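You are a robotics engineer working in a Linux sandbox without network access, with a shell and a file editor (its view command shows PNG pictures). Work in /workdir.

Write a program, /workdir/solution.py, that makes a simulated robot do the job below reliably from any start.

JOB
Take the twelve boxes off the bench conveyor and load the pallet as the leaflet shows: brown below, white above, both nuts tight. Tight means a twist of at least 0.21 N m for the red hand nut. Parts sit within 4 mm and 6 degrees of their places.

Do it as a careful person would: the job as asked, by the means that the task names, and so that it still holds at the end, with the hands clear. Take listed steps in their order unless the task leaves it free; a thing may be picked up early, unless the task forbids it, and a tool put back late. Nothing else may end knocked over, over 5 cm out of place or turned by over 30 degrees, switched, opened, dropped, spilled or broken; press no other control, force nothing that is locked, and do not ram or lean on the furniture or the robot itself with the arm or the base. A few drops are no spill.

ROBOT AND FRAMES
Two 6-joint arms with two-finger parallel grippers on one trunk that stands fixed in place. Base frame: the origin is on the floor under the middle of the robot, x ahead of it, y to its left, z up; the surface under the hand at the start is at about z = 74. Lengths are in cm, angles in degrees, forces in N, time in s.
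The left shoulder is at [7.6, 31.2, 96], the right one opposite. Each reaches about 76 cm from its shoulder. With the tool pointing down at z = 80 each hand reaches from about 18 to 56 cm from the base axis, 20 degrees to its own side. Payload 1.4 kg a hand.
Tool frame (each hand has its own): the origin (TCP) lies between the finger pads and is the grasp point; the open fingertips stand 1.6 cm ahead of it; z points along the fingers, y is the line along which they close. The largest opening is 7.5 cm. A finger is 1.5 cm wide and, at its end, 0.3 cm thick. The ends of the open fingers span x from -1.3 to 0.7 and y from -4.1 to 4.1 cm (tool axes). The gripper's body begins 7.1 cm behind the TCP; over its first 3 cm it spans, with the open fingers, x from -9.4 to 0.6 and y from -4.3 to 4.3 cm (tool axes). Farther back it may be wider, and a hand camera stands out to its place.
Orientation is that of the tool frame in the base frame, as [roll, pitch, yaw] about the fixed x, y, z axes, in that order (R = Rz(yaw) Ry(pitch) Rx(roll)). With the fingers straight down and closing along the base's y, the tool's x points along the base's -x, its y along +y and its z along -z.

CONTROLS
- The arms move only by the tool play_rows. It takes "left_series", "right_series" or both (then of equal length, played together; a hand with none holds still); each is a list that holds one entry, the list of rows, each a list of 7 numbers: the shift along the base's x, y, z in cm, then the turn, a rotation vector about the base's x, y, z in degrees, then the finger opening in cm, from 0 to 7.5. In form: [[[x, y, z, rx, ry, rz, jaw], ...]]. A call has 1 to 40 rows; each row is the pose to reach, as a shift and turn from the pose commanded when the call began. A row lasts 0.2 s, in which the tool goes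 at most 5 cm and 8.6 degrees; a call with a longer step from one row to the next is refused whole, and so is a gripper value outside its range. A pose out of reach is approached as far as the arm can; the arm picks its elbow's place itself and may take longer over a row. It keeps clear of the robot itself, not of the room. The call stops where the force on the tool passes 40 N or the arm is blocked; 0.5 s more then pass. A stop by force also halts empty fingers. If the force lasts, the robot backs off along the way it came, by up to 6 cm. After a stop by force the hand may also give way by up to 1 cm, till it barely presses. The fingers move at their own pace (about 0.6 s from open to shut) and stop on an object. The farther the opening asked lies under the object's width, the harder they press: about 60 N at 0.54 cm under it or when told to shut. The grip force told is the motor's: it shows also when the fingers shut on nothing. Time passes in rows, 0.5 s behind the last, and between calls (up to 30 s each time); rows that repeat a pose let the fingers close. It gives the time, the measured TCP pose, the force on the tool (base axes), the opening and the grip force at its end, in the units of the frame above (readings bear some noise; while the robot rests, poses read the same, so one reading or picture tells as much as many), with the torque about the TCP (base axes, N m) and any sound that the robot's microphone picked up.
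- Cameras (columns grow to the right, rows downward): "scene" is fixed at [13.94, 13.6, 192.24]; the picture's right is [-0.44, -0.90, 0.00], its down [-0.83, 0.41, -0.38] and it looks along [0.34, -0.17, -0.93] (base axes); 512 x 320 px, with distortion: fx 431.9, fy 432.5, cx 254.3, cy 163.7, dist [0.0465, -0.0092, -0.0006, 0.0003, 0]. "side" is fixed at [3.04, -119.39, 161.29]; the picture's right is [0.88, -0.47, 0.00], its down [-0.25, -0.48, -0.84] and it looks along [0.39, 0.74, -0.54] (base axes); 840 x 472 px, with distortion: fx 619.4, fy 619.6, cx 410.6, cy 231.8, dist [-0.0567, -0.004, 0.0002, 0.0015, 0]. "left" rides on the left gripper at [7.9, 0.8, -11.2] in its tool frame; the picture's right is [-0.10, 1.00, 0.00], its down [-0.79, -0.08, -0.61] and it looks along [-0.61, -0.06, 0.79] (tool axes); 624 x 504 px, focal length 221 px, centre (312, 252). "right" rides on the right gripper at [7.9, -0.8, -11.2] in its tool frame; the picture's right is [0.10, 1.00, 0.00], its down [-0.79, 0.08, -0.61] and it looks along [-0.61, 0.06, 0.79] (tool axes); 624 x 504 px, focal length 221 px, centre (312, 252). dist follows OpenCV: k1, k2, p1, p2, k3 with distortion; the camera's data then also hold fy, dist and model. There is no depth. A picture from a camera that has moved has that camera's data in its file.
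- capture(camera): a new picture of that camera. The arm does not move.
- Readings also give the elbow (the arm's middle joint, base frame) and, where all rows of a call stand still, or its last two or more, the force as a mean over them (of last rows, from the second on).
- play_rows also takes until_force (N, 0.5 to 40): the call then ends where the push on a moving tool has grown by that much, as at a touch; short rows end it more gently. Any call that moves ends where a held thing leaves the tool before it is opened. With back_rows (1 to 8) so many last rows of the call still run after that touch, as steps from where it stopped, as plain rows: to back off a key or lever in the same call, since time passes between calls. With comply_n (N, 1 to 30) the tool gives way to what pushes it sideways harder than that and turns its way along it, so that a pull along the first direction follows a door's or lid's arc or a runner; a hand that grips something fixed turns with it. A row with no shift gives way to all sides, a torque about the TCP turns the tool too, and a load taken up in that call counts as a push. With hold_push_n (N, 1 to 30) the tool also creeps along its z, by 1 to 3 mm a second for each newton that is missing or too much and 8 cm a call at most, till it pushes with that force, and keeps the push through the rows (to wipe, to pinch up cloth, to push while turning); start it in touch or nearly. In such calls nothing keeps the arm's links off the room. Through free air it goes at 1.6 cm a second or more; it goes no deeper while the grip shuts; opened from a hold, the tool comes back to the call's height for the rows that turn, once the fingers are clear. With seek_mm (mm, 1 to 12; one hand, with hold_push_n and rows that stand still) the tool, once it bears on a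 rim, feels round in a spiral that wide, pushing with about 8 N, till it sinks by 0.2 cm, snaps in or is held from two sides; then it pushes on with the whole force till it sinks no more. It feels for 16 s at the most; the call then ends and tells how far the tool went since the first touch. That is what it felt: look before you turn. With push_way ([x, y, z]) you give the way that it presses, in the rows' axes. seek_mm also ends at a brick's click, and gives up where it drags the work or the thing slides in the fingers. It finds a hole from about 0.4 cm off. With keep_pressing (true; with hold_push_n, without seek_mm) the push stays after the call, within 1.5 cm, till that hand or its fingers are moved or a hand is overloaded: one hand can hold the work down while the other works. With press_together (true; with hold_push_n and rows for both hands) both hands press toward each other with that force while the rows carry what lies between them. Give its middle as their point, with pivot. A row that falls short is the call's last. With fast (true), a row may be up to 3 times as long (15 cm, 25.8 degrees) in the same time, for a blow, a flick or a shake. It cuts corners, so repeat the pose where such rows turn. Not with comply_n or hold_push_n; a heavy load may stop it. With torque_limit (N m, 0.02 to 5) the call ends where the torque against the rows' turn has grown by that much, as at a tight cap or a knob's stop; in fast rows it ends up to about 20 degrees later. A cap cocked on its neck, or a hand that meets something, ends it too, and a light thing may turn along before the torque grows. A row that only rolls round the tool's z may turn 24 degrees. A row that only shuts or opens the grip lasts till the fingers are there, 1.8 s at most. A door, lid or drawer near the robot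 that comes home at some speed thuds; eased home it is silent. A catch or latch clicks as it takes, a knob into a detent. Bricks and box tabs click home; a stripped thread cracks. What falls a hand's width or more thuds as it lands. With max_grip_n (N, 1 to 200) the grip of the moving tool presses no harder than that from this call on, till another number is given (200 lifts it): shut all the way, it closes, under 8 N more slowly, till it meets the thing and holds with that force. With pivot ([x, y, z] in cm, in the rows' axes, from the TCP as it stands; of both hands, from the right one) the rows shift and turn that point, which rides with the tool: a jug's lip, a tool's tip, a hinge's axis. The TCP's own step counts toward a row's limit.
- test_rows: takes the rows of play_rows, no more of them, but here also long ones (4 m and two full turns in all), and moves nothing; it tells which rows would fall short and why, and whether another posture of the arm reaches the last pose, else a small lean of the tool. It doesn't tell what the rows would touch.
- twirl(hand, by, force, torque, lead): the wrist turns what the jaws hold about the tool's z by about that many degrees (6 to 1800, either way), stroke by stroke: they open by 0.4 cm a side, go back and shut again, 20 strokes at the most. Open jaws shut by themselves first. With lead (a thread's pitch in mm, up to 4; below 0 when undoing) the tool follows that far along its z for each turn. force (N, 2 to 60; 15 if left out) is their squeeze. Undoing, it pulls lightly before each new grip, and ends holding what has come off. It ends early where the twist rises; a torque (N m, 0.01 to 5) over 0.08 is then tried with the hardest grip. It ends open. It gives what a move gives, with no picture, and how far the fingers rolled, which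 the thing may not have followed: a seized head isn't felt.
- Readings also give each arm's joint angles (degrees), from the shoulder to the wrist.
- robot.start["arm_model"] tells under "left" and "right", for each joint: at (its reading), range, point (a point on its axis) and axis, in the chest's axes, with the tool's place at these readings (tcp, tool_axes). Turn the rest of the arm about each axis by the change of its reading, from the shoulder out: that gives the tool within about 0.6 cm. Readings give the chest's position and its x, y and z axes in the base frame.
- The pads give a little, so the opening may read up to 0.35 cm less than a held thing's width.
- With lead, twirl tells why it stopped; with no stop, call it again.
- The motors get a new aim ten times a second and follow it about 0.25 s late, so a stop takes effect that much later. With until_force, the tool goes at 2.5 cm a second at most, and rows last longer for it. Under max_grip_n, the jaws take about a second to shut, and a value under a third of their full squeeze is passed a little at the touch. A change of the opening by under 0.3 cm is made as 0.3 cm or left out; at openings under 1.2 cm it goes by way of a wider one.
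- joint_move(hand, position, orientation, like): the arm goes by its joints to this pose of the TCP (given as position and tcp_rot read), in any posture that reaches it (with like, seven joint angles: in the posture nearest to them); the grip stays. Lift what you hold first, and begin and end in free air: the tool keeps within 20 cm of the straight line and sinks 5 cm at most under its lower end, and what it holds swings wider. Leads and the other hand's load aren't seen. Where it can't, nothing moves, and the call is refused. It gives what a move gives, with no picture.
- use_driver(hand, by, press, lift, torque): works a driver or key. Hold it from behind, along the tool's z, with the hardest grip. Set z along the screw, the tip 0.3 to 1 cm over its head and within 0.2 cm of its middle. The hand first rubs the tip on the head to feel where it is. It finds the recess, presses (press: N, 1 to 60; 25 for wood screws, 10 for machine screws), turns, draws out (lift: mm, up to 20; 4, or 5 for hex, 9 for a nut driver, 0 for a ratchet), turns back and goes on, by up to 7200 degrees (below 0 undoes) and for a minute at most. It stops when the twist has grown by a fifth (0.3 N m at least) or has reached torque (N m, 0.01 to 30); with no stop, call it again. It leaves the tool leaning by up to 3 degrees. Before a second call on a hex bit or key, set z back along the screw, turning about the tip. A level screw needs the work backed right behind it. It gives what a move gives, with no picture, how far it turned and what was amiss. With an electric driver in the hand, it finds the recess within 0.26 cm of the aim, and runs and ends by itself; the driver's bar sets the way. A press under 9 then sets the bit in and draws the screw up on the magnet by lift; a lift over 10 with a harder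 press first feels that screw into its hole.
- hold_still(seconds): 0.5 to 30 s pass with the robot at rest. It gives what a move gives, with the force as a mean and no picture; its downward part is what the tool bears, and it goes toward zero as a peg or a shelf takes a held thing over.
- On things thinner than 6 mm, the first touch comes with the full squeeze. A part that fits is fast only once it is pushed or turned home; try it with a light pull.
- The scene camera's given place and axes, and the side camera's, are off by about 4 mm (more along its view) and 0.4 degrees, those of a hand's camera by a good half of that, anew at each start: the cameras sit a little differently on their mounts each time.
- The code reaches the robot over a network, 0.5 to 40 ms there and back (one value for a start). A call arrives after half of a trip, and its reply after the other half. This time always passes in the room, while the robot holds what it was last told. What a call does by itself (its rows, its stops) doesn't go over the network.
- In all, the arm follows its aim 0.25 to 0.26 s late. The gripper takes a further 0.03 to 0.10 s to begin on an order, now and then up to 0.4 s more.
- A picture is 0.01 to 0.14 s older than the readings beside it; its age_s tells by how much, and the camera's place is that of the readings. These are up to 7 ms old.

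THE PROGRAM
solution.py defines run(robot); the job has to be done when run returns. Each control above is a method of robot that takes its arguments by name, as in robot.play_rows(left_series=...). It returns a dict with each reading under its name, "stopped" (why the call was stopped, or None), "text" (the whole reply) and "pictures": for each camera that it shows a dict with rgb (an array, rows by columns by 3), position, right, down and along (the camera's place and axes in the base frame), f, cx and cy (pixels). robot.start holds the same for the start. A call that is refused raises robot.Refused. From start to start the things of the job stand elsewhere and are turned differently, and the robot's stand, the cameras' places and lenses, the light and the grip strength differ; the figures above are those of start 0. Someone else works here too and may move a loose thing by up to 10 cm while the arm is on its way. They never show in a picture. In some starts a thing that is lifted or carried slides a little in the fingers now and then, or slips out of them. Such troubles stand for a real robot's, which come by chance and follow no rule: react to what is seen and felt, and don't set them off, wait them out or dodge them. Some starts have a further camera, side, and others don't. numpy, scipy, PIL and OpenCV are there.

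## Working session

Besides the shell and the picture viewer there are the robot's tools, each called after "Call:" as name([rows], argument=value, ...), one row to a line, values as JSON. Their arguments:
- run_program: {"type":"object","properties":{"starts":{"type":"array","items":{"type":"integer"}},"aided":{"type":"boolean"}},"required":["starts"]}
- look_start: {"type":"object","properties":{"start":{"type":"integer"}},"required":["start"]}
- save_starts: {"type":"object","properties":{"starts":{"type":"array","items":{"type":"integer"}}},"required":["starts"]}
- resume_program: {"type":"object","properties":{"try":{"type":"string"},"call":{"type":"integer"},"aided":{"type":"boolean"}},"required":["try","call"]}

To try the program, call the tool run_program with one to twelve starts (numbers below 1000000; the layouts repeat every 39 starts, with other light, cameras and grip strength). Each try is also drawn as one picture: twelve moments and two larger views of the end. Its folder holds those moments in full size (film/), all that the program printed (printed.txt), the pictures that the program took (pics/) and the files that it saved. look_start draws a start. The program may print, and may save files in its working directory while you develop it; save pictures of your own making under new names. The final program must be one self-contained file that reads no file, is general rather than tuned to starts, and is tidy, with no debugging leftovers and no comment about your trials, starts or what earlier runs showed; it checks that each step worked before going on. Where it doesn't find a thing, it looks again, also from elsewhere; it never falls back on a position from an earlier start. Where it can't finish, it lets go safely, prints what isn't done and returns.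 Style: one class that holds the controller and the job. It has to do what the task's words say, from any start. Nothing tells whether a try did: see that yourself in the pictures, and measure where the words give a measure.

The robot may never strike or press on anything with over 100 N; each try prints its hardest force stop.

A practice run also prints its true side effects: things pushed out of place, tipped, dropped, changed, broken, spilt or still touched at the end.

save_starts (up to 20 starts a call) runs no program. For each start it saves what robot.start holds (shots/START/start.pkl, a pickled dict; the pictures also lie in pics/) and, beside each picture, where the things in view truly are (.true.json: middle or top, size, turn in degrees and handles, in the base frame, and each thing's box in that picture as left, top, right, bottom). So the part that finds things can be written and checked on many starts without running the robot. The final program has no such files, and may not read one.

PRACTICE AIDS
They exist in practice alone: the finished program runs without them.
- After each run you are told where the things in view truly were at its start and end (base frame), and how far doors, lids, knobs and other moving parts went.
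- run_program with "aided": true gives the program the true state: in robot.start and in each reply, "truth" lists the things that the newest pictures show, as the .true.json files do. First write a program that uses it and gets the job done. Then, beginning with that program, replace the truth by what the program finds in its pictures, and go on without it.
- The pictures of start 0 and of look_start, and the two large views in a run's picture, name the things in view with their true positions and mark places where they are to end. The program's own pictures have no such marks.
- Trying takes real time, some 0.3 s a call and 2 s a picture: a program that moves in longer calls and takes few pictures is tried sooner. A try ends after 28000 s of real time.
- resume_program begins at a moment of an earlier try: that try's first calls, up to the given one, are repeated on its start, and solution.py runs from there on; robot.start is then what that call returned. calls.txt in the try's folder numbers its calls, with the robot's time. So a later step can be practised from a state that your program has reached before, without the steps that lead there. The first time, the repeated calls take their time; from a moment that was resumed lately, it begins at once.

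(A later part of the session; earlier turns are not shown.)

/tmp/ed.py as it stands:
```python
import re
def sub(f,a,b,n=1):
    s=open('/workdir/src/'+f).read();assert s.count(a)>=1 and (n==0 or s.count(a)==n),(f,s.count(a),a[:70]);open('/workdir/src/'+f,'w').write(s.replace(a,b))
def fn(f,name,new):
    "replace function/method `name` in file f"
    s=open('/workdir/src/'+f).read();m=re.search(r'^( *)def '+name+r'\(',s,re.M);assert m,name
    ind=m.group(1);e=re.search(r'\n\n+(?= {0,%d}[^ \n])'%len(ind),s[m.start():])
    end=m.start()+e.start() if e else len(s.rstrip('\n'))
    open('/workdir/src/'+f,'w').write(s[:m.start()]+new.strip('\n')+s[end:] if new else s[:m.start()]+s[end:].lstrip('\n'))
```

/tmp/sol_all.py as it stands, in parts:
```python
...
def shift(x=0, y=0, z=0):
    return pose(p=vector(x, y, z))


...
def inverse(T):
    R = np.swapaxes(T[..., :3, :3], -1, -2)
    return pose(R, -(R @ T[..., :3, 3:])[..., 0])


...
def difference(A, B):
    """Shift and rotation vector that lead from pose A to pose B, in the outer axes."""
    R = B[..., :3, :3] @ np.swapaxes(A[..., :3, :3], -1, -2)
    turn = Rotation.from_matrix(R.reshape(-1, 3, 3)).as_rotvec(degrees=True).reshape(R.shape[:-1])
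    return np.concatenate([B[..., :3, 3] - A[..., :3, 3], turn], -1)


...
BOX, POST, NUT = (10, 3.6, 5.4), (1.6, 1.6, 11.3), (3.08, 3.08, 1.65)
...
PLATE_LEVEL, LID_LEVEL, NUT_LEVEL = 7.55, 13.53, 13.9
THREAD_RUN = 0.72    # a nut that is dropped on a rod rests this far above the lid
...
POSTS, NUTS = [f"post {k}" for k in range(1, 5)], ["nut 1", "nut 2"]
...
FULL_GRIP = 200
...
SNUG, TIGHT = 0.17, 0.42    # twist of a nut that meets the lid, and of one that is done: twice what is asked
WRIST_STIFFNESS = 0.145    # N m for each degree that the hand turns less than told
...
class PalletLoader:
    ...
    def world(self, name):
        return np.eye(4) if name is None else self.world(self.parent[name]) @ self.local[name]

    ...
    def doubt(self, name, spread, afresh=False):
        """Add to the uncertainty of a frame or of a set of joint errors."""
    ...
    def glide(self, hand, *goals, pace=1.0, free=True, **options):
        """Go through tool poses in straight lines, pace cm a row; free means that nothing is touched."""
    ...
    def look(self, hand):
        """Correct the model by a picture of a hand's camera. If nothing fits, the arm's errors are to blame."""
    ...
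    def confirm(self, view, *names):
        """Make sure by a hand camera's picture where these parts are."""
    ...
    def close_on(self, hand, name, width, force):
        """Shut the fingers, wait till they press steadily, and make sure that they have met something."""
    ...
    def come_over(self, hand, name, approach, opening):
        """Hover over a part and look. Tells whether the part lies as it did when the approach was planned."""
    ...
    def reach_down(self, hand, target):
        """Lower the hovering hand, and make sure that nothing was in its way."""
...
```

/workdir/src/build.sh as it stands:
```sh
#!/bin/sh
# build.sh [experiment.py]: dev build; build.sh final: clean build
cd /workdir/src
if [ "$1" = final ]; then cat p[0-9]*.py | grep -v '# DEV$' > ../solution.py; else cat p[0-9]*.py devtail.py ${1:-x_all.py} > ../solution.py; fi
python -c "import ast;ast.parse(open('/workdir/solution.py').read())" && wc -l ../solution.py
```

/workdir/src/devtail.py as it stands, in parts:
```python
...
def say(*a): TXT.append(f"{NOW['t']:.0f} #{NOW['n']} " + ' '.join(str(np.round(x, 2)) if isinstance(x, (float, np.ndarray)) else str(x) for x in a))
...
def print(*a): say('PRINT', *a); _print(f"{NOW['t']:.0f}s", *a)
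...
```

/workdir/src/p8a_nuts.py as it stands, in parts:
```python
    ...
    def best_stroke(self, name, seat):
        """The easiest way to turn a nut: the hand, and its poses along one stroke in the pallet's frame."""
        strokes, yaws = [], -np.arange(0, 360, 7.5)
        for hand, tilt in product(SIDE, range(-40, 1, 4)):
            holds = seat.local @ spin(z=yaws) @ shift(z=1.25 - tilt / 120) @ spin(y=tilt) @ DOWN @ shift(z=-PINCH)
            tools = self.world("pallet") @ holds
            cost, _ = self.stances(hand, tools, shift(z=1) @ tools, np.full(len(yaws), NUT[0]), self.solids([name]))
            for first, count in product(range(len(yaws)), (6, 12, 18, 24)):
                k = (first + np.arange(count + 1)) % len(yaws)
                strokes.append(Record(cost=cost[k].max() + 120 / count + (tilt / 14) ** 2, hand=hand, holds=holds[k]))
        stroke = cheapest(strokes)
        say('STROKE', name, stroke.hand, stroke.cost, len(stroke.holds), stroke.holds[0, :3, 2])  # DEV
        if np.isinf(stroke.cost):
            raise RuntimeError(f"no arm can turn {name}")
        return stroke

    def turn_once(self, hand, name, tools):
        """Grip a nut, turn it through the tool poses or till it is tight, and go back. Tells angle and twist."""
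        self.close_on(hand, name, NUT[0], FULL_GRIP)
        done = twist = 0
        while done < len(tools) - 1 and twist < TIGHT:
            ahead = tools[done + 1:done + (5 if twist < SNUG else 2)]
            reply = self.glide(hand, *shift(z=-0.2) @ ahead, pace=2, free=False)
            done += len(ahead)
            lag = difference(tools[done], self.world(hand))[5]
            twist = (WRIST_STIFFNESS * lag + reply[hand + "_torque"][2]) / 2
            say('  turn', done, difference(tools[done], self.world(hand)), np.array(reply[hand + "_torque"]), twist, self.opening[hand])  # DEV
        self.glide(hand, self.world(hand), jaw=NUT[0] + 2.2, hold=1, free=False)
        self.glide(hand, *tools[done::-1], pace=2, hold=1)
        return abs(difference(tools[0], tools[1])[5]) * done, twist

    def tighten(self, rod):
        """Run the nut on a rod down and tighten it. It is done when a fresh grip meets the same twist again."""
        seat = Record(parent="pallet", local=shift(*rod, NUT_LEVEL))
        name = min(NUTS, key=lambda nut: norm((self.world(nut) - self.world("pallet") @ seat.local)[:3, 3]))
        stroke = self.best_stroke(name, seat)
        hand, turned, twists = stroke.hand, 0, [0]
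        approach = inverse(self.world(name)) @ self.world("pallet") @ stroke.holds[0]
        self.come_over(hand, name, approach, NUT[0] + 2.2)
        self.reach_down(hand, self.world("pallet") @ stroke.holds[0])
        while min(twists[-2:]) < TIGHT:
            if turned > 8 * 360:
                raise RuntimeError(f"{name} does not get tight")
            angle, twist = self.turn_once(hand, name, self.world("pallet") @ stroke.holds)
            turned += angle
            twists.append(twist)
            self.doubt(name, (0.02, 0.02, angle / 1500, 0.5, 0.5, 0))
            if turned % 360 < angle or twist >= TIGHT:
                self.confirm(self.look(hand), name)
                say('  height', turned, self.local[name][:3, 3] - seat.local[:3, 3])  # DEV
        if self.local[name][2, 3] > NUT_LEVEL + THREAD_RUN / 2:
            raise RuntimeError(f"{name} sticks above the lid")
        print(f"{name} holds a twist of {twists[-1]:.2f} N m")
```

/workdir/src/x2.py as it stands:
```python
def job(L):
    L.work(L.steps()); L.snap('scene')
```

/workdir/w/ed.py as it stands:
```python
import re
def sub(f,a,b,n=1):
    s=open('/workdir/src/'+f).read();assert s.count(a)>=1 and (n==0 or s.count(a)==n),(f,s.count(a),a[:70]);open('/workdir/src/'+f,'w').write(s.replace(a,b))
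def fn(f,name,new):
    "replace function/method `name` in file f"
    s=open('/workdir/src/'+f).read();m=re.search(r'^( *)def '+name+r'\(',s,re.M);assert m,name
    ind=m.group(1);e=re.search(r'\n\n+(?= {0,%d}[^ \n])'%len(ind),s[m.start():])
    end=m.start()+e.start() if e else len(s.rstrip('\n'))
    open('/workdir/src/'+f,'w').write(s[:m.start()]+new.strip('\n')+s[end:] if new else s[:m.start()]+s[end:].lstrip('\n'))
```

```bash
cd /workdir/w; ./lg 022_start4 1000 170 | head -150
```

```text
726 #408 MOVE right nut 2 [21.88 -30.96] -> pallet [. 5.61] cost 5.29 grip [.31 -.08 2.1] [-.39 .11 -.91] pitch .0 open 5.28
730 #410 look {'nut 2': [49, .67]} bad []
732 #411 at grip [-.14 -. .01 .14 .27 .12]
733 #412 closed 2.84 36.9
735 #414 look {'nut 2': [45, .6]} bad []
735 #414 lifted 2.84 in hand [.08 .01 .06 -.03 -1.06 -.03] trim [.06 -.13 .03 .03 -.05 .02]
735 #414 place 1.1 [. . . . . 15.] 5.04
739 #416 look {'nut 2': [45, .68], 'pallet': [13, .63]} bad []
739 #416 hover [-.46 -.07 2.45 -.22 1. -.] slid [.01 -.01 .01 .04 .19 -.01]
741 #417 settled [.07 -.02 1.63 -.06 -.16 -.05]
742 #418 down [.01 -. .12 -.03 -.18 .06]
743 #419 home [.02 .04 .1 .82 -.46 .11]
746 #423 look {'nut 2': [48, .71]} bad []
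746 #423 sits True [-.07 -.01 .09 -.19 -.17 .36]
746 #423 MOVE right nut 1 [29.82 -31.17] -> pallet [. -5.61] cost 5.48 grip [.23 -.23 2.1] [-.29 .29 -.91] pitch .0 open 5.28
751 #425 look {'nut 1': [47, .74]} bad ['plate']
753 #426 at grip [.18 -.05 .08 .16 .04 -.06]
754 #427 closed 2.76 38.0
756 #429 look {'nut 1': [46, .65]} bad ['plate']
756 #429 lifted 2.76 in hand [.12 -.01 -.03 .04 -.38 -.06] trim [.04 -.1 -.22 .18 -.08 .03]
756 #429 place .71 [. . . . . 45.] 4.96
760 #431 look {'nut 1': [45, .71]} bad []
760 #431 hover [-.29 .18 2.39 -.33 .87 .23] slid [-.03 -. .05 .31 -. -.05]
761 #432 settled [.03 -.11 1.4 -.04 .01 -.17]
762 #433 down [.06 -.12 .12 -.21 -.16 -.16]
763 #434 home [.07 -.12 .1 . -.23 -.19]
767 #438 look {'nut 1': [44, .73]} bad []
767 #438 sits True [-.04 .01 .07 .04 .11 .52]
772 #440 look {'nut 1': [50, .68], 'nut 2': [46, .73]} bad ['plate']
772 #440 DONE put the nuts on
772 #440 STROKE nut 2 right 12.0 25 [-.13 -.04 -.99]
775 #442 look {'nut 2': [59, .66]} bad []
777 #443 at grip [.21 -.03 .29 .22 -.4 -.12]
779 #445 closed 2.8 55.5
781 #446 turn 4 [-.02 -.07 -.2 -.48 .03 .02] [.18 -.32 .06] .03 2.8
782 #447 turn 8 [-.05 -.18 -.17 -.65 .24 .24] [.17 -.24 .05] .04 2.76
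784 #448 turn 12 [-.05 -.17 -.11 -.43 .21 .16] [-.03 .41 .02] .02 2.74
785 #449 turn 16 [-.07 -.1 -.15 -.16 .3 .09] [.25 -.06 .07] .04 2.74
786 #450 turn 20 [-.06 -. -.19 .13 .19 .32] [-.03 .11 .11] .08 2.74
788 #451 turn 24 [-.07 .03 -.2 .44 .38 .13] [.18 -.1 .1] .06 2.74
796 #454 closed 2.74 55.2
798 #455 turn 4 [-.04 -.13 -.02 -.24 -.39 .09] [.01 .34 .05] .03 2.72
799 #456 turn 8 [-.06 -.2 -.03 -.46 -.15 .04] [.07 .12 .04] .02 2.72
800 #457 turn 12 [-.11 -.08 -.08 -.42 .21 .17] [.09 -.11 .09] .06 2.72
802 #458 turn 16 [-.07 -.14 .05 .07 -.22 -.07] [-.23 .45 .07] .03 2.72
803 #459 turn 20 [-.1 -.02 -.07 .09 .12 -.08] [.01 -.02 .03] .01 2.72
804 #460 turn 24 [-.05 -.06 -.09 . .11 .53] [.02 -.07 .03] .05 2.72
812 #463 closed 2.74 55.1
814 #464 turn 4 [.03 -.05 .11 .08 -.25 .22] [.05 .18 .07] .05 2.74
815 #465 turn 8 [.04 -.11 .05 -.03 -.24 .27] [-.05 .58 .04] .04 2.74
816 #466 turn 12 [.05 -.11 .06 -.18 -.11 -.01] [.13 .04 .09] .04 2.74
818 #467 turn 16 [.06 -.11 .07 -.11 -.1 .11] [.21 -.04 .08] .05 2.74
819 #468 turn 20 [.02 -.2 -.01 -.07 -.39 .05] [-.04 .01 .05] .03 2.74
821 #469 turn 24 [-.03 -.18 -.05 -.26 .01 -.08] [-.03 -.16 .11] .05 2.74
827 #472 look {'nut 2': [71, .49]} bad []
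827 #472 height 540.0 [.03 -.05 .61]
829 #473 closed 2.72 55.1
830 #474 turn 4 [.03 . .23 .15 -.41 .57] [-.08 .34 .08] .08 2.72
832 #475 turn 8 [.07 -.07 .12 -.18 -.16 .12] [.34 -.4 .09] .05 2.72
833 #476 turn 12 [.09 -.12 .13 -.24 -.27 .13] [.16 .08 .05] .03 2.72
834 #477 turn 16 [.09 -.09 .2 -.25 -.3 .05] [.19 .49 .1] .05 2.72
836 #478 turn 20 [.1 -.26 .11 -.25 -.15 -.04] [.04 .18 .08] .04 2.72
837 #479 turn 24 [.02 -.22 .09 -.21 .12 -.03] [-.04 .02 .05] .02 2.74
845 #482 closed 2.74 55.0
846 #483 turn 4 [.04 -.04 -.02 -. -.14 .19] [.11 .14 .05] .04 2.74
848 #484 turn 8 [.1 -.18 .03 .1 -.09 -.24] [. .05 .07] .02 2.74
849 #485 turn 12 [.09 -.13 -.06 .2 .24 .11] [.03 -.23 .05] .03 2.74
850 #486 turn 16 [.1 -.19 -.04 .09 -.04 .39] [.1 .04 .09] .07 2.74
852 #487 turn 20 [.11 -.21 -.03 .03 -.1 .19] [.29 -.38 .09] .06 2.74
853 #488 turn 24 [.04 -.07 -.01 -.05 -.02 .4] [.2 -.32 .06] .06 2.74
860 #491 look {'nut 2': [70, .48]} bad []
860 #491 round nut 2 2 [.63 .63 .62] .48 [.01 . 1. 51.22 -14.08 88.65]
860 #491 round nut 2 2 [.63 .62 .62] .47 [.01 . 1. 51.22 -14.07 88.65]
860 #491 round nut 2 5 [.63 .61 .59] .49 [.04 -.02 1. 51.19 -14.04 88.64]
860 #491 REFIT nut 2 .49 [-.03 .04 -.02 1.19 1.26 4.79]
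860 #491 height 899.99 [51.19 -19.65 74.74]
866 #492 closed 2.72 54.4
867 #493 turn 4 [.05 -.04 .11 .07 -.29 .07] [-.04 .32 .06] .04 2.72
868 #494 turn 8 [.08 -.13 .02 -.06 -.19 .1] [.02 .08 .05] .03 2.72
870 #495 turn 12 [.1 -.18 -.02 -.01 -.24 .31] [-.02 .13 .] .02 2.72
871 #496 turn 16 [.08 -.14 .02 -.18 -.1 .09] [.31 -.02 .06] .04 2.72
872 #497 turn 20 [.07 -.16 .06 -.13 -.39 .01] [-.07 .41 .06] .03 2.72
874 #498 turn 24 [.04 -.23 .03 -.4 -.03 .18] [.19 -.56 .04] .03 2.72
881 #501 closed 2.74 55.6
883 #502 turn 4 [.08 -.19 -.01 -.28 .11 -.31] [.15 .13 .03] -.01 2.74
884 #503 turn 8 [-. -.01 -.13 . -.02 .03] [.16 .03 .07] .04 2.74
886 #504 turn 12 [.07 -.24 -.11 .06 .31 -.23] [.27 -.52 .06] .01 2.74
887 #505 turn 16 [.06 -.15 -.03 -.02 -.01 -.05] [-.13 .55 .04] .02 2.74
888 #506 turn 20 [.02 -.07 -.08 -. .05 .25] [.24 -.04 .04] .04 2.74
890 #507 turn 24 [.02 -.07 -.11 -.11 .4 .21] [.4 -.84 .05] .04 2.74
896 #510 look {'nut 2': [70, .49]} bad []
896 #510 height 1259.99 [51.2 -19.66 74.63]
898 #511 closed 2.72 55.6
899 #512 turn 4 [.04 -.1 .2 -.12 -.03 -.21] [.1 .14 .07] .02 2.72
901 #513 turn 8 [.05 -.14 .19 .01 -.31 -.11] [.03 .5 .07] .03 2.72
902 #514 turn 12 [.01 . .11 -.13 -.08 .1] [.08 -.09 .07] .04 2.72
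903 #515 turn 16 [.03 -.12 .12 .03 -.22 -.08] [-.04 -.04 .06] .02 2.72
905 #516 turn 20 [.05 -.16 .17 -.05 -.31 .32] [-.01 .25 .09] .07 2.72
906 #517 turn 24 [.02 -.15 .11 -.21 -.17 -.09] [.17 -.16 .03] .01 2.72
914 #520 closed 2.72 54.9
915 #521 turn 4 [-.02 -.05 .11 -.06 -.42 -.17] [.19 .75 .03] .0 2.72
917 #522 turn 8 [.01 -.08 .06 -.19 -.11 -.] [.34 -.14 .03] .01 2.72
918 #523 turn 12 [.05 -.25 .09 .06 -.22 -.16] [-.27 .2 .05] .01 2.72
920 #524 turn 16 [.03 -.17 .06 -.16 -.29 .13] [.02 -.43 .06] .04 2.72
921 #525 turn 20 [.05 -.16 .08 -.38 -.28 .22] [.27 -.54 -.02] .01 2.72
922 #526 turn 24 [.03 -.11 .09 -.32 -.42 .] [-.28 .12 .06] .03 2.72
929 #529 look {'nut 2': [70, .51]} bad []
929 #529 height 1619.99 [51.21 -19.65 74.5]
931 #530 closed 2.72 55.2
932 #531 turn 4 [.09 -.2 -.01 -.05 -.29 -.15] [-.29 .54 -.01] -.02 2.72
934 #532 turn 8 [.08 -.17 -.11 -.14 -.23 -.11] [.22 -.32 .05] .02 2.72
935 #533 turn 12 [.09 -.22 -.12 -.15 -.34 .3] [-.01 -.37 .08] .06 2.72
937 #534 turn 16 [.13 -.3 -.07 -.35 -.19 -.11] [.16 .1 .03] .01 2.72
938 #535 turn 20 [.06 -.12 -.1 -.3 .13 -.01] [.4 -.6 .07] .03 2.72
939 #536 turn 24 [.04 -.1 -.08 -.35 -.14 .44] [.27 -.28 .07] .07 2.72
947 #539 closed 2.72 55.4
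948 #540 turn 4 [.11 .02 -.29 . -.04 -.06] [.26 .22 .04] .02 2.72
950 #541 turn 8 [.23 -.01 -.28 .01 -.17 .68] [.25 .17 .18] .14 2.72
951 #542 turn 12 [.32 -.15 -.29 .12 -.42 .61] [-.07 .02 .13] .11 2.72
953 #543 turn 16 [.3 -.31 -.34 -.14 -.71 1.21] [-.04 .1 .28] .23 2.72
953 #544 turn 17 [.28 -.13 -.27 -.18 -.72 1.69] [-.06 .27 .29] .27 2.72
954 #545 turn 18 [.26 -.16 -.28 -.4 -.64 1.54] [.31 .03 .3] .26 2.72
955 #546 turn 19 [.26 -.25 -.27 -.43 -.59 1.62] [.45 -.16 .3] .27 2.72
956 #547 turn 20 [.24 -.35 -.24 -.16 -.62 1.25] [-.29 .8 .33] .26 2.72
956 #548 turn 21 [.15 -.22 -.37 -.62 -.29 2.05] [.6 -.33 .26] .28 2.72
957 #549 turn 22 [.17 -.26 -.28 -.53 -.24 1.65] [.41 -.47 .27] .25 2.72
958 #550 turn 23 [.13 -.22 -.24 -.35 -.35 1.17] [-.14 .65 .28] .22 2.72
959 #551 turn 24 [.11 -.28 -.26 -.33 -.22 1.34] [-.07 .52 .29] .24 2.72
965 #554 look {'nut 2': [71, .51]} bad []
965 #554 height 1979.99 [51.21 -19.66 74.37]
967 #555 closed 2.72 55.2
968 #556 turn 4 [.07 -.11 -.1 .07 -.01 .03] [-.06 -.04 .07] .04 2.72
970 #557 turn 8 [.1 -.11 -.16 -.07 -.21 .11] [-.06 .38 .05] .03 2.72
971 #558 turn 12 [.17 -.21 -.09 -.21 -.39 .09] [.01 .44 .05] .03 2.72
972 #559 turn 16 [.13 -.19 -.15 -.28 -.24 .18] [.28 -.05 .02] .02 2.72
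974 #560 turn 20 [.04 -.13 -.2 -.42 -.12 .36] [.35 -.27 .17] .11 2.72
975 #561 turn 24 [. -.15 -.17 -.52 -.27 1.11] [.18 .15 .25] .21 2.72
983 #564 closed 2.74 54.8
985 #565 turn 4 [.02 -.13 .14 -.12 -.55 2.5] [.36 .65 .51] .44 2.74
987 #568 look {'nut 2': [71, .53]} bad []
987 #568 height 2189.98 [51.19 -19.66 74.3]
989 #569 closed 2.92 54.5
990 #570 turn 4 [.07 -.2 -.04 -.47 .05 4.64] [-.2 .31 .63] .65 2.92
993 #573 look {'nut 2': [71, .57]} bad []
993 #573 height 2219.98 [51.2 -19.67 74.29]
993 #573 PRINT Trouble: nut 2 sticks above the lid
1005 #579 STROKE nut 2 right 11.85 19 [-.21 .03 -.98]
1011 #581 look {'nut 2': [60, .63]} bad []
1013 #582 at grip [.03 -.01 -.07 -.07 .18 -.14]
1014 #583 closed 2.9 54.6
```

```bash
cd /workdir/w; cat rp.py; python rp.py 022_start4 440 491 573 2>&1 | cut -c1-400; ./lg 022_start4 1000 170 | tail -n +151 | grep -E "turn|closed|height" | head -60
```

```text
# replay pictures of a run with the present tracker: rp.py RUN n1 n2 ... (call numbers; or a-b range)
from dev import *
S.say=lambda *a:0
d=sys.argv[1];want=[]
for a in sys.argv[2:]:
    if '-' in a: x,y=map(int,a.split('-'));want+=range(x,y+1)
    else: want.append(int(a))
ims=[];lab=[]
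for e in shots(d):
    if e['n'] in want:
        L=restore(e);v=L.snap(e['cam']);r=L.track(v);print(e['n'],e['cam'],fits(v));ims.append(overlay(v,1));lab.append(f"#{e['n']} {e['cam']}")
sheet(ims,3 if len(ims)>4 else 2,labels=lab)
440 right lid:262/.64/1.00 plate:225/.22/.83 rack:195/.69/.86 pallet:156/.31/1.00 nut1:50/.68/.77 nut2:46/.73/.70 conveyor:580/.62/.90
491 right lid:170/.62/1.00 pallet:156/.51/.78 nut2:70/.48/.68 nut1:62/.55/.65 conveyor:95/.45/.89
573 right lid:175/.57/1.00 pallet:159/.39/.64 nut2:71/.57/.66 nut1:62/.57/.63 conveyor:89/.48/.91
1015 #584 turn 4 [.11 -.15 -.13 -.38 -.56 1.03] [-.13 .31 .1] .12 2.74
1017 #585 turn 8 [.27 -.12 -.18 -.7 -1.08 7.85] [.1 .59 1.25] 1.19 2.76
1021 #588 height 60.0 [51.21 -19.68 74.28]
1022 #589 closed 2.72 55.1
1024 #590 turn 4 [.29 .13 -.07 -.05 -1.25 3.95] [-.08 .51 .57] .57 2.92
1026 #593 height 90.0 [51.21 -19.68 74.26]
1048 #604 closed 2.88 54.9
1049 #605 turn 4 [.52 .31 -.11 .82 -1.34 2.53] [.03 .14 .36] .36 2.72
1050 #606 turn 5 [.43 .23 -.12 .25 -1.32 4.09] [.07 .38 .66] .63 2.72
1053 #609 height 37.5 [51.21 -19.68 74.26]
1055 #610 closed 2.88 55.1
1056 #611 turn 4 [.22 .09 -.08 -.06 -.56 1.94] [.05 .08 .35] .32 2.72
1057 #612 turn 5 [.19 .16 -.07 -.23 -.71 4.71] [.14 .55 .98] .83 2.72
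1060 #615 height 75.0 [51.2 -19.95 74.41]
1084 #625 closed 2.9 55.0
1086 #626 turn 4 [.61 .12 .35 .2 -1.49 5.19] [.25 .31 .95] .85 2.72
1088 #629 height 30.0 [51.23 -19.66 74.27]
1090 #630 closed 2.9 54.9
1092 #631 turn 4 [.54 .05 -.01 -.16 -1.1 5.7] [.3 .46 1.03] .93 2.74
1094 #634 height 60.0 [51.24 -19.65 74.26]
1113 #644 closed 2.78 55.1
1114 #645 turn 4 [.74 -.27 -.15 -.49 -1.71 1.49] [-.17 -.21 .34] .28 2.76
1115 #646 turn 5 [.85 -.12 -.08 -.36 -2.01 2.73] [.16 .04 .52] .46 2.7
1118 #649 height 37.5 [51.24 -19.64 74.26]
1120 #650 closed 2.8 55.2
1121 #651 turn 4 [.66 -.22 -. -.49 -1.25 1.9] [.02 -.01 .26] .27 2.76
1122 #652 turn 5 [.73 -.24 -.03 -.77 -1.55 2.83] [. .04 .45] .43 2.72
1125 #655 height 75.0 [51.24 -19.63 74.26]
1145 #666 closed 2.72 55.0
1146 #667 turn 4 [.29 .33 -.07 .18 -1.99 3.08] [.07 .27 .7] .57 2.92
1149 #670 height 30.0 [51.25 -19.86 74.32]
1152 #671 closed 2.72 54.8
1153 #672 turn 4 [-.28 -.33 -.06 -1.01 -.26 1.99] [-.02 .17 .66] .47 2.92
1156 #675 height 60.0 [51.26 -19.89 74.33]
1176 #685 closed 2.88 54.9
1177 #686 turn 4 [.1 .08 -.21 -.21 -.79 2.09] [-.03 .01 .38] .34 2.76
1178 #687 turn 5 [.18 .08 -.14 -.27 -1.31 4.17] [.21 .2 .75] .68 2.72
1180 #690 height 37.5 [51.25 -19.73 74.3]
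1182 #691 closed 2.88 54.8
1183 #692 turn 4 [.02 .12 -.14 -.07 -.69 1.68] [.1 .34 .35] .3 2.76
1184 #693 turn 5 [.15 .06 -.22 -.37 -.92 3.82] [-.17 .42 .78] .67 2.74
1187 #696 height 75.0 [51.26 -19.72 74.3]
1206 #706 closed 2.88 55.4
1207 #707 turn 4 [.17 -.05 .25 -1.04 -.74 2.11] [-.01 -.07 .38] .34 2.76
1208 #708 turn 5 [.28 -.1 .24 -1.07 -.67 3.37] [-.13 .19 .66] .57 2.7
1211 #711 height 37.5 [51.25 -19.7 74.3]
1212 #712 closed 2.88 54.9
1214 #713 turn 4 [.24 -.07 -.06 -1.02 -.89 1.71] [-.02 -.04 .39] .32 2.76
1215 #714 turn 5 [.21 -.05 -.08 -.87 -.37 3.95] [.19 .07 .76] .67 2.7
1218 #717 height 75.0 [51.24 -19.69 74.3]
```

```bash
cd /workdir/w; python - <<'E'
from ed import *
sub('p8a_nuts.py','1.25 - tilt / 120','1.45 - tilt / 120')
fn('p8a_nuts.py','turn_once','''
    def turn_once(self, hand, name, tools, snug):
        """Grip a nut, turn it through the tool poses or till it is tight, and go back. Tells angle and twist."""
        self.close_on(hand, name, NUT[0], FULL_GRIP)
        done = twist = 0
        while done < len(tools) - 1 and twist < TIGHT:
            ahead = tools[done + 1:done + (2 if snug or twist > SNUG else 5)]
            reply = self.glide(hand, *shift(z=-0.2) @ ahead, pace=2, free=False)
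            done += len(ahead)
            lag = difference(tools[done], self.world(hand))[5]
            twist = (WRIST_STIFFNESS * lag + reply[hand + "_torque"][2]) / 2
            say('  turn', done, difference(tools[done], self.world(hand)), np.array(reply[hand + "_torque"]), twist, self.opening[hand])  # DEV
        self.glide(hand, self.world(hand), jaw=NUT[0] + 2.2, hold=1, free=False)
        self.glide(hand, *tools[done::-1], pace=2, hold=1)
        return abs(difference(tools[0], tools[1])[5]) * done, twist
''')
fn('p8a_nuts.py','tighten','''
    def tighten(self, rod):
        """Run the nut on a rod down and tighten it. It is done when a fresh grip at once meets that twist again."""
        def off_seat(nut):
            return (inverse(self.world("pallet") @ seat.local) @ self.world(nut))[:3, 3]

        seat = Record(parent="pallet", local=shift(*rod, NUT_LEVEL))
        name = min(NUTS, key=lambda nut: norm(off_seat(nut)))
        stroke = self.best_stroke(name, seat)
        hand, turned, angle, twists = stroke.hand, 0, 0, [0]
        self.come_over(hand, "pallet", stroke.holds[0], NUT[0] + 2.2)
        self.reach_down(hand, self.world("pallet") @ stroke.holds[0])
        while min(twists[-2:]) < TIGHT or angle > 50:
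            if turned > 9 * 360:
                raise RuntimeError(f"{name} does not get tight")
            angle, twist = self.turn_once(hand, name, self.world("pallet") @ stroke.holds, twists[-1] > SNUG)
            turned += angle
            twists.append(twist)
            self.doubt(name, (0.02, 0.02, angle / 1500, 0.5, 0.5, 0))
            if turned % 360 < angle or twist >= TIGHT:
                self.confirm(self.look(hand), "pallet")
                say('  height', turned, off_seat(name))  # DEV
        if off_seat(name)[2] > THREAD_RUN / 2:
            raise RuntimeError(f"{name} sticks above the lid")
        print(f"{name} holds a twist of {twists[-1]:.2f} N m")
''')
E
cd ../src; ./build.sh x2.py
```

```text
1820 ../solution.py
```

Call:
run_program(starts=[3,26,16,11,46,51], aided=true)

```text
start 3: the program ran to its end; ended at 619 s after 343 calls; force stops 0; side effects: none; picture: runs/023_start3/film.png
truly, at the start (base frame, cm): transit pallet middle [56.0, -7.8, 81.8], turned 112.0 degrees; brown coupon box middle [37.3, 27.9, 81.7], turned -90.0 degrees; white coupon box middle [43.7, 28.0, 81.7], turned -89.0 degrees; white coupon box middle [50.1, 28.1, 81.7], turned -89.0 degrees; brown coupon box middle [56.5, 28.2, 81.7], turned -91.0 degrees; white coupon box middle [61.8, 28.8, 81.7], turned -88.0 degrees; brown coupon box middle [69.9, 28.2, 81.7], turned -84.0 degrees; white coupon box middle [37.4, 15.6, 81.7], turned -91.0 degrees; brown coupon box middle [43.7, 16.2, 81.7], turned -89.0 degrees; brown coupon box middle [49.2, 16.6, 81.7], turned -89.0 degrees; white coupon box middle [57.6, 15.9, 81.7], turned -91.0 degrees; brown coupon box middle [62.9, 16.2, 81.7], turned -90.0 degrees; white coupon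 box middle [69.3, 16.3, 81.7], turned -95.0 degrees; layer plate middle [43.4, -42.9, 75.8], turned -92.0 degrees; corner post middle [39.0, 2.3, 80.2], turned -90.0 degrees; corner post middle [39.0, -2.9, 80.2], turned -90.0 degrees
truly, at the end (base frame, cm): transit pallet middle [52.9, -8.0, 81.8], turned 101.0 degrees; brown coupon box middle [54.1, -14.1, 78.9], turned -79.0 degrees; white coupon box middle [57.3, -0.9, 84.7], turned -79.0 degrees; white coupon box middle [48.8, -15.1, 84.7], turned -79.0 degrees; brown coupon box middle [51.9, -2.0, 78.9], turned 101.0 degrees; white coupon box middle [52.1, -2.1, 84.7], turned 101.0 degrees; brown coupon box middle [46.2, -2.9, 78.9], turned -79.0 degrees; white coupon box middle [54.1, -14.3, 84.7], turned -79.0 degrees; brown coupon box middle [59.5, -13.1, 78.9], turned -79.0 degrees; brown coupon box middle [57.3, -0.8, 78.9], turned -79.0 degrees; white coupon box middle [59.6, -13.2, 84.7], turned 101.0 degrees; brown coupon box middle [48.7, -15.2, 78.9], turned 100.0 degrees; white coupon box middle [46.5, -3.1, 84.7], turned -79.0 degrees; layer plate middle [53.0, -8.1, 83.4], turned -79.0 degrees; corner post middle [39.0, 2.3, 80.2], turned -90.0 degrees; corner post middle [39.0, -2.9, 80.2], turned -90.0 degrees
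590s Trouble: no arm can bring post 1 to its place
599s Trouble: no arm can bring post 1 to its place
602s Trouble: no arm can bring post 1 to its place
605s Trouble: no arm can bring post 1 to its place
608s Trouble: no arm can bring post 1 to its place
610s Trouble: no arm can bring post 1 to its place
613s Trouble: no arm can bring post 1 to its place
616s Trouble: no arm can bring post 1 to its place
616s Not done: set the corner posts; lay the lid on; put the nuts on; tighten the first nut; tighten the second nut; put the pallet back; clear the hands
wall 926 cpu 109

start 26: the program ran to its end; ended at 1523 s after 889 calls; force stops 0; side effects: none; picture: runs/023_start26/film.png
truly, at the start (base frame, cm): transit pallet middle [61.5, -5.9, 81.8], turned -89.0 degrees; brown coupon box middle [38.0, 33.0, 81.7], turned -86.0 degrees; white coupon box middle [43.7, 33.0, 81.7], turned -89.0 degrees; white coupon box middle [50.1, 33.1, 81.7], turned -89.0 degrees; brown coupon box middle [56.5, 33.2, 81.7], turned -91.0 degrees; white coupon box middle [62.9, 33.1, 81.7], turned -89.0 degrees; brown coupon box middle [69.4, 33.1, 81.7], turned -89.0 degrees; white coupon box middle [37.3, 21.1, 81.7], turned -89.0 degrees; brown coupon box middle [44.1, 21.1, 81.7], turned -84.0 degrees; brown coupon box middle [50.0, 20.4, 81.7], turned -89.0 degrees; white coupon box middle [56.4, 21.1, 81.7], turned -102.0 degrees; brown coupon box middle [63.6, 21.0, 81.7], turned -88.0 degrees; white coupon box middle [69.3, 21.2, 81.7], turned -91.0 degrees; layer plate middle [41.6, -42.9, 75.8], turned -97.0 degrees; corner post middle [39.0, 7.3, 80.2], turned -90.0 degrees; corner post middle [39.0, 2.1, 80.2], turned -90.0 degrees
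truly, at the end (base frame, cm): transit pallet middle [61.1, -7.2, 81.8], turned -98.0 degrees; brown coupon box middle [67.3, -1.9, 78.9], turned -97.0 degrees; white coupon box middle [67.4, -2.1, 84.7], turned -98.0 degrees; white coupon box middle [62.1, -1.3, 84.7], turned 82.0 degrees; brown coupon box middle [60.1, -13.4, 78.9], turned 82.0 degrees; white coupon box middle [65.8, -14.0, 84.7], turned 82.0 degrees; brown coupon box middle [54.8, -12.5, 78.9], turned -99.0 degrees; white coupon box middle [60.3, -13.3, 84.7], turned -98.0 degrees; brown coupon box middle [65.7, -14.2, 78.9], turned -98.0 degrees; brown coupon box middle [61.9, -1.3, 78.9], turned -98.0 degrees; white coupon box middle [56.6, -0.5, 84.7], turned 82.0 degrees; brown coupon box middle [56.3, -0.5, 78.9], turned -98.0 degrees; white coupon box middle [54.8, -12.4, 84.7], turned -98.0 degrees; layer plate middle [61.1, -7.3, 83.4], turned -98.0 degrees; corner post middle [69.3, 4.7, 81.9], turned -98.0 degrees; corner post middle [56.3, 6.5, 81.9], turned -98.0 degrees
340s Trouble: brown box 3 does not go in
781s Trouble: post 4 cannot be placed as it is held
1237s nut 2 holds a twist of 0.54 N m
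1434s nut 1 holds a twist of 0.55 N m
1438s Trouble: the right arm was stopped: stopped in row 10 (right hand): the held thing left the tool; the commanded pose is now the measured one
wall 2490 cpu 169

start 16: the program ran to its end; ended at 598 s after 359 calls; force stops 0; side effects: none; picture: runs/023_start16/film.png
truly, at the start (base frame, cm): transit pallet middle [56.4, -20.2, 81.8], turned -84.0 degrees; brown coupon box middle [32.3, 18.0, 81.7], turned -88.0 degrees; white coupon box middle [38.2, 19.9, 81.9], turned 91.0 degrees; white coupon box middle [44.9, 18.4, 81.7], turned -94.0 degrees; brown coupon box middle [51.5, 18.2, 81.7], turned -91.0 degrees; white coupon box middle [57.1, 18.0, 81.7], turned -92.0 degrees; brown coupon box middle [64.3, 17.8, 81.7], turned -91.0 degrees; white coupon box middle [32.3, 6.0, 81.7], turned -89.0 degrees; brown coupon box middle [39.3, 5.4, 81.7], turned -90.0 degrees; brown coupon box middle [45.0, 6.0, 81.7], turned -92.0 degrees; white coupon box middle [52.5, 5.4, 81.7], turned -92.0 degrees; brown coupon box middle [57.9, 5.2, 81.7], turned -90.0 degrees; white coupon box middle [64.3, 6.2, 81.7], turned -91.0 degrees; layer plate middle [36.7, -48.3, 75.8], turned -88.0 degrees; corner post middle [34.0, -7.7, 80.2], turned -90.0 degrees; corner post middle [34.0, -12.9, 80.2], turned -90.0 degrees
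truly, at the end (base frame, cm): transit pallet middle [49.6, -20.8, 81.8], turned -91.0 degrees; brown coupon box middle [49.9, -14.7, 78.9], turned -91.0 degrees; white coupon box middle [55.3, -27.0, 84.7], turned 89.0 degrees; white coupon box middle [49.9, -14.7, 84.7], turned -91.0 degrees; brown coupon box middle [49.5, -27.0, 78.9], turned -91.0 degrees; white coupon box middle [44.3, -14.6, 84.7], turned 89.0 degrees; brown coupon box middle [43.9, -26.9, 78.9], turned -91.0 degrees; white coupon box middle [55.3, -14.8, 84.7], turned -91.0 degrees; brown coupon box middle [55.4, -14.8, 78.9], turned -92.0 degrees; brown coupon box middle [55.2, -27.0, 78.9], turned -91.0 degrees; white coupon box middle [49.6, -26.9, 84.7], turned -91.0 degrees; brown coupon box middle [44.3, -14.4, 78.9], turned -91.0 degrees; white coupon box middle [43.9, -26.7, 84.7], turned -90.0 degrees; layer plate middle [49.6, -20.7, 83.4], turned -91.0 degrees; corner post middle [56.4, -4.4, 74.8], turned 76.0 degrees; corner post middle [61.4, -8.0, 77.0], turned 179.0 degrees
571s Trouble: no arm can bring post 2 to its place
585s Trouble: no arm can bring post 2 to its place
587s Trouble: no arm can bring post 2 to its place
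589s Trouble: no arm can bring post 2 to its place
591s Trouble: no arm can bring post 2 to its place
592s Trouble: no arm can bring post 2 to its place
594s Trouble: no arm can bring post 2 to its place
596s Trouble: no arm can bring post 2 to its place
596s Not done: set the corner posts; lay the lid on; put the nuts on; tighten the first nut; tighten the second nut; put the pallet back; clear the hands
wall 923 cpu 111

start 11: the program ran to its end; ended at 1349 s after 783 calls; force stops 1, the hardest at 40 N; side effects: none; picture: runs/023_start11/film.png
truly, at the start (base frame, cm): transit pallet middle [56.7, -4.6, 81.8], turned -88.0 degrees; brown coupon box middle [32.3, 32.9, 81.7], turned -90.0 degrees; white coupon box middle [38.7, 33.0, 81.7], turned -83.0 degrees; white coupon box middle [45.1, 33.1, 81.7], turned -89.0 degrees; brown coupon box middle [51.2, 32.7, 81.7], turned -98.0 degrees; white coupon box middle [58.4, 33.4, 81.7], turned -87.0 degrees; brown coupon box middle [64.8, 33.1, 81.7], turned -93.0 degrees; white coupon box middle [32.3, 20.1, 81.7], turned -89.0 degrees; brown coupon box middle [38.0, 20.3, 81.7], turned -87.0 degrees; brown coupon box middle [45.1, 21.2, 81.7], turned -91.0 degrees; white coupon box middle [52.5, 20.9, 81.7], turned -88.0 degrees; brown coupon box middle [57.9, 21.2, 81.7], turned -90.0 degrees; white coupon box middle [65.3, 20.5, 81.7], turned -87.0 degrees; layer plate middle [35.3, -34.3, 75.8], turned -88.0 degrees; corner post middle [34.0, 7.3, 80.2], turned -90.0 degrees; corner post middle [34.0, 2.1, 80.2], turned -90.0 degrees
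truly, at the end (base frame, cm): transit pallet middle [56.4, -5.4, 81.8], turned -95.0 degrees; brown coupon box middle [56.8, 0.6, 78.9], turned 85.0 degrees; white coupon box middle [55.8, -11.5, 84.7], turned -95.0 degrees; white coupon box middle [51.3, 1.1, 84.7], turned -95.0 degrees; brown coupon box middle [55.8, -11.6, 78.9], turned 85.0 degrees; white coupon box middle [56.8, 0.6, 84.7], turned 85.0 degrees; brown coupon box middle [50.1, -10.9, 78.9], turned 85.0 degrees; white coupon box middle [61.4, -12.2, 84.7], turned -95.0 degrees; brown coupon box middle [61.5, -12.2, 78.9], turned -95.0 degrees; brown coupon box middle [62.5, 0.1, 78.9], turned 85.0 degrees; white coupon box middle [62.5, 0.1, 84.7], turned -95.0 degrees; brown coupon box middle [51.5, 1.3, 78.9], turned -95.0 degrees; white coupon box middle [50.4, -11.2, 84.7], turned -95.0 degrees; layer plate middle [56.4, -5.5, 83.4], turned -95.0 degrees; corner post middle [64.1, 6.8, 81.9], turned -95.0 degrees; corner post middle [51.0, 8.0, 81.8], turned -95.0 degrees
472s Trouble: white box 4 is not where it was
504s Trouble: white box 4 is not where it was
1064s nut 2 holds a twist of 0.55 N m
1277s nut 1 holds a twist of 0.51 N m
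1298s Trouble: the left arm was stopped: stopped in row 2 (left hand): the force on the tool passed its limit at 40 N (the readings are from after the stop); the commanded pose is now the measured one
1334s Trouble: the right arm was stopped: stopped in row 1 (right hand): the arm was blocked (hand on something outside); the commanded pose is now the measured one
wall 2168 cpu 123

start 46: the program ran to its end; ended at 1672 s after 993 calls; force stops 0; side effects: none; picture: runs/023_start46/film.png
truly, at the start (base frame, cm): transit pallet middle [58.2, -15.1, 81.8], turned -102.0 degrees; brown coupon box middle [37.3, 22.9, 81.7], turned -90.0 degrees; white coupon box middle [43.3, 23.0, 81.7], turned -90.0 degrees; white coupon box middle [50.0, 23.0, 81.7], turned -88.0 degrees; brown coupon box middle [56.5, 23.2, 81.7], turned -91.0 degrees; white coupon box middle [62.7, 23.8, 81.7], turned -90.0 degrees; brown coupon box middle [68.3, 23.3, 81.7], turned -92.0 degrees; white coupon box middle [37.9, 11.2, 81.7], turned -94.0 degrees; brown coupon box middle [43.7, 11.2, 81.7], turned -89.0 degrees; brown coupon box middle [50.1, 11.2, 81.7], turned -91.0 degrees; white coupon box middle [56.4, 10.2, 81.7], turned -89.0 degrees; brown coupon box middle [62.7, 11.7, 81.7], turned -93.0 degrees; white coupon box middle [69.1, 11.7, 81.7], turned -91.0 degrees; layer plate middle [42.3, -47.2, 75.8], turned -89.0 degrees; corner post middle [39.0, -2.7, 80.2], turned -90.0 degrees; corner post middle [39.0, -7.9, 80.2], turned -90.0 degrees
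truly, at the end (base frame, cm): transit pallet middle [58.5, -15.5, 81.8], turned -102.0 degrees; brown coupon box middle [57.3, -21.5, 78.9], turned -102.0 degrees; white coupon box middle [62.8, -22.7, 84.7], turned -102.0 degrees; white coupon box middle [54.4, -8.3, 84.7], turned -102.0 degrees; brown coupon box middle [59.7, -9.3, 78.9], turned -102.0 degrees; white coupon box middle [57.3, -21.5, 84.7], turned 79.0 degrees; brown coupon box middle [51.9, -20.3, 78.9], turned 77.0 degrees; white coupon box middle [65.1, -10.6, 84.7], turned -102.0 degrees; brown coupon box middle [65.3, -10.7, 78.9], turned -102.0 degrees; brown coupon box middle [62.6, -22.6, 78.9], turned -102.0 degrees; white coupon box middle [59.8, -9.4, 84.7], turned -102.0 degrees; brown coupon box middle [54.4, -8.4, 78.9], turned -102.0 degrees; white coupon box middle [51.8, -20.3, 84.7], turned -102.0 degrees; layer plate middle [58.5, -15.4, 83.4], turned -102.0 degrees; corner post middle [54.7, -1.5, 81.9], turned -101.0 degrees; corner post middle [67.7, -4.2, 81.8], turned -102.0 degrees
182s Trouble: brown box 5 does not go in
326s Trouble: pallet is not where it was
361s Trouble: the left arm was stopped: stopped in row 5 (left hand): the held thing left the tool; the commanded pose is now the measured one
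436s Trouble: something is in the way of the left fingers
642s Trouble: white box 1 does not go in
833s Trouble: white box 4 is not where it was
928s Trouble: post 4 cannot be placed as it is held
1375s nut 1 holds a twist of 0.62 N m
1623s nut 2 holds a twist of 0.47 N m
1626s Trouble: the right arm was stopped: stopped in row 9 (right hand): the held thing left the tool; the commanded pose is now the measured one
wall 2682 cpu 175

start 51: the program ran to its end; ended at 2035 s after 1022 calls; force stops 2, the hardest at 41 N; side effects: none; picture: runs/023_start51/film.png
truly, at the start (base frame, cm): transit pallet middle [54.1, -8.1, 81.8], turned -85.0 degrees; brown coupon box middle [32.0, 28.1, 81.7], turned -88.0 degrees; white coupon box middle [38.2, 28.8, 81.7], turned -87.0 degrees; white coupon box middle [44.2, 28.2, 81.7], turned -97.0 degrees; brown coupon box middle [51.5, 28.2, 81.7], turned -91.0 degrees; white coupon box middle [58.8, 28.1, 81.7], turned -93.0 degrees; brown coupon box middle [64.3, 27.8, 81.7], turned -91.0 degrees; white coupon box middle [32.3, 16.0, 81.7], turned -89.0 degrees; brown coupon box middle [38.2, 15.7, 81.7], turned -86.0 degrees; brown coupon box middle [44.8, 15.1, 81.7], turned -90.0 degrees; white coupon box middle [50.9, 15.4, 81.7], turned -93.0 degrees; brown coupon box middle [57.9, 16.2, 81.7], turned -90.0 degrees; white coupon box middle [64.6, 15.4, 81.7], turned -94.0 degrees; layer plate middle [36.4, -43.6, 75.8], turned -86.0 degrees; corner post middle [34.0, 2.3, 80.2], turned -90.0 degrees; corner post middle [34.0, -2.9, 80.2], turned -90.0 degrees
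truly, at the end (base frame, cm): transit pallet middle [43.9, -11.4, 81.8], turned -91.0 degrees; brown coupon box middle [38.3, -5.3, 78.9], turned -91.0 degrees; white coupon box middle [44.0, -5.2, 84.7], turned -90.0 degrees; white coupon box middle [38.5, -5.4, 84.7], turned -90.0 degrees; brown coupon box middle [43.9, -5.2, 78.9], turned -91.0 degrees; white coupon box middle [49.5, -17.5, 84.7], turned -90.0 degrees; brown coupon box middle [38.3, -17.6, 78.9], turned -91.0 degrees; white coupon box middle [44.1, -17.6, 84.7], turned -89.0 degrees; brown coupon box middle [49.4, -17.8, 78.9], turned -91.0 degrees; brown coupon box middle [43.7, -17.7, 78.9], turned -91.0 degrees; white coupon box middle [49.6, -5.1, 84.7], turned -90.0 degrees; brown coupon box middle [49.6, -5.3, 78.9], turned -91.0 degrees; white coupon box middle [38.4, -17.5, 84.7], turned -90.0 degrees; layer plate middle [44.0, -11.4, 83.4], turned -90.0 degrees; corner post middle [50.7, 1.4, 81.8], turned -91.0 degrees; corner post middle [37.5, 1.6, 81.9], turned -91.0 degrees
296s Trouble: the left arm was stopped: stopped in row 3 (left hand): the held thing left the tool; the commanded pose is now the measured one
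554s Trouble: white box 6 is not where it was
612s Trouble: white box 4 is not where it was
943s Trouble: pallet is not where it was
1204s nut 1 holds a twist of 0.65 N m
1407s nut 2 holds a twist of 0.44 N m
1410s Trouble: the right arm was stopped: stopped in row 9 (right hand): the held thing left the tool; the commanded pose is now the measured one
1512s Trouble: not found: pallet
1623s Trouble: not found: pallet
1741s Trouble: not found: pallet
1780s Trouble: the right camera does not see what it should
1880s Trouble: not found: pallet
2012s Trouble: the right arm was stopped: stopped in row 2 (right hand): the force on the tool passed its limit at 41 N (the readings are from after the stop); the commanded pose is now the measured one
2021s Trouble: the right arm was stopped: stopped in row 5 (right hand): the force on the tool passed its limit at 40 N (the readings are from after the stop); the commanded pose is now the measured one
2021s Not done: put the pallet back; clear the hands
wall 3200 cpu 528
```

```bash
cd /workdir/w; ./lg 023_start11 42 200; echo; ./lg 023_start3 2000 200 | grep -E "HAUL|hauled|DONE"
```

```text
1307 #755 ROBOT ['stops so far: 1, the hardest at 40 N']
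1308 #756 ROBOT ['stops so far: 1, the hardest at 40 N']
1314 #757 ROBOT ['stops so far: 1, the hardest at 40 N']
1314 #758 ROBOT ['stops so far: 1, the hardest at 40 N']
1314 #759 HAUL right [8. .18 -. . -. .] cost 14.0 [-2.04 -9.76 4.41] [-.22 .84 -.5] [-.45 .37 .81] 1.3
1322 #760 ROBOT ['stops so far: 1, the hardest at 40 N']
1322 #761 look {'pallet': [621, .38]} bad ['w3']
1324 #762 ROBOT ['stops so far: 1, the hardest at 40 N']
1324 #762 at grip [.13 -.03 -.07 -.42 -.19 .24]
1324 #763 ROBOT ['stops so far: 1, the hardest at 40 N']
1324 #763 haul .1 [-.14 .05 .02 .14 .12 .48] trim [.24 -.94 -.11 1.4 -.53 .61] .0
1325 #764 ROBOT ['stops so far: 1, the hardest at 40 N']
1325 #764 haul .2 [-.86 .04 -.3 -.29 1.15 1.07] trim [-.02 -.64 -1.02 1.04 -1.18 .58] .0
1326 #765 ROBOT ['stops so far: 1, the hardest at 40 N']
1326 #765 haul .3 [-1.49 .14 -.66 -.46 2.1 2.02] trim [-.59 -.34 -2.43 .33 -2.63 .53] .0
1327 #766 ROBOT ['stops so far: 1, the hardest at 40 N']
1327 #766 haul .4 [-.96 .8 -.6 -.31 1.91 2.76] trim [-1.12 -.36 -2.31 -1.24 -4.65 .71] .0
1328 #767 ROBOT ['stops so far: 1, the hardest at 40 N']
1328 #767 haul .5 [-1.62 .7 -.65 -.44 1.98 2.82] trim [-2.29 -.2 -3.3 -2.11 -6.25 .75] .0
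1329 #768 ROBOT ['stops so far: 1, the hardest at 40 N']
1329 #768 haul .6 [-.36 .81 -.65 -.55 1.4 1.74] trim [-2.75 -.74 -2.08 -3.89 -7.28 .88] .0
1329 #769 ROBOT ['stops so far: 1, the hardest at 40 N']
1329 #769 haul .7 [-1.06 .66 -.57 -.4 1.39 2.25] trim [-3.52 -.78 -2.27 -4.47 -8.55 1.03] .0
1330 #770 ROBOT ['stops so far: 1, the hardest at 40 N']
1330 #770 haul .8 [-.6 -.01 -.55 -.26 2. 1.51] trim [-3.35 -.67 -2.36 -6.05 -10.41 1.14] .0
1331 #771 ROBOT ['stops so far: 1, the hardest at 40 N']
1331 #771 haul .9 [-.33 -.09 -.57 -.12 .45 .29] trim [-3.36 -1.3 -2.56 -5.49 -10.56 1.14] .0
1332 #772 ROBOT ['stops so far: 1, the hardest at 40 N']
1332 #772 haul 1.0 [-1.02 -.11 -.59 -.94 1.58 .74] trim [-3.62 -.95 -3.67 -6.5 -10.71 1.17] .0
1333 #773 ROBOT ['stops so far: 1, the hardest at 40 N']
1333 #773 haul 1.0 [.44 -.29 -.5 -.61 .35 -.83] trim [-3.44 -1.77 -2.73 -7.04 -10.35 1.19] .0
1334 #774 ROBOT ['stops so far: 2, the hardest at 40 N', 'stopped in row 1 (right hand): the arm was blocked (hand on something outside); the commanded pose is now the measured one']
1334 #774 PRINT Trouble: the right arm was stopped: stopped in row 1 (right hand): the arm was blocked (hand on something outside); the commanded pose is now the measured one
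1336 #775 ROBOT ['stops so far: 2, the hardest at 40 N']
1336 #776 ROBOT ['stops so far: 2, the hardest at 40 N']
1337 #777 ROBOT ['stops so far: 2, the hardest at 40 N']
1339 #778 ROBOT ['stops so far: 2, the hardest at 40 N']
1346 #779 ROBOT ['stops so far: 2, the hardest at 40 N']
1347 #780 ROBOT ['stops so far: 2, the hardest at 40 N']
1347 #781 DONE put the pallet back
1348 #782 ROBOT ['stops so far: 2, the hardest at 40 N']
1348 #782 DONE clear the hands

48 #19 DONE survey the bench
48 #19 HAUL right [-4.5 . . . . -9.] cost 2.42 [12.94 -6.84 4.35] [. .14 -.99] [. .99 .14] 4.8
73 #41 hauled [-3. -.12 . . -.01 -12.24]
73 #41 DONE bring the pallet within reach
357 #198 DONE load the brown boxes
382 #216 DONE lay the plate on
590 #325 DONE load the white boxes
```

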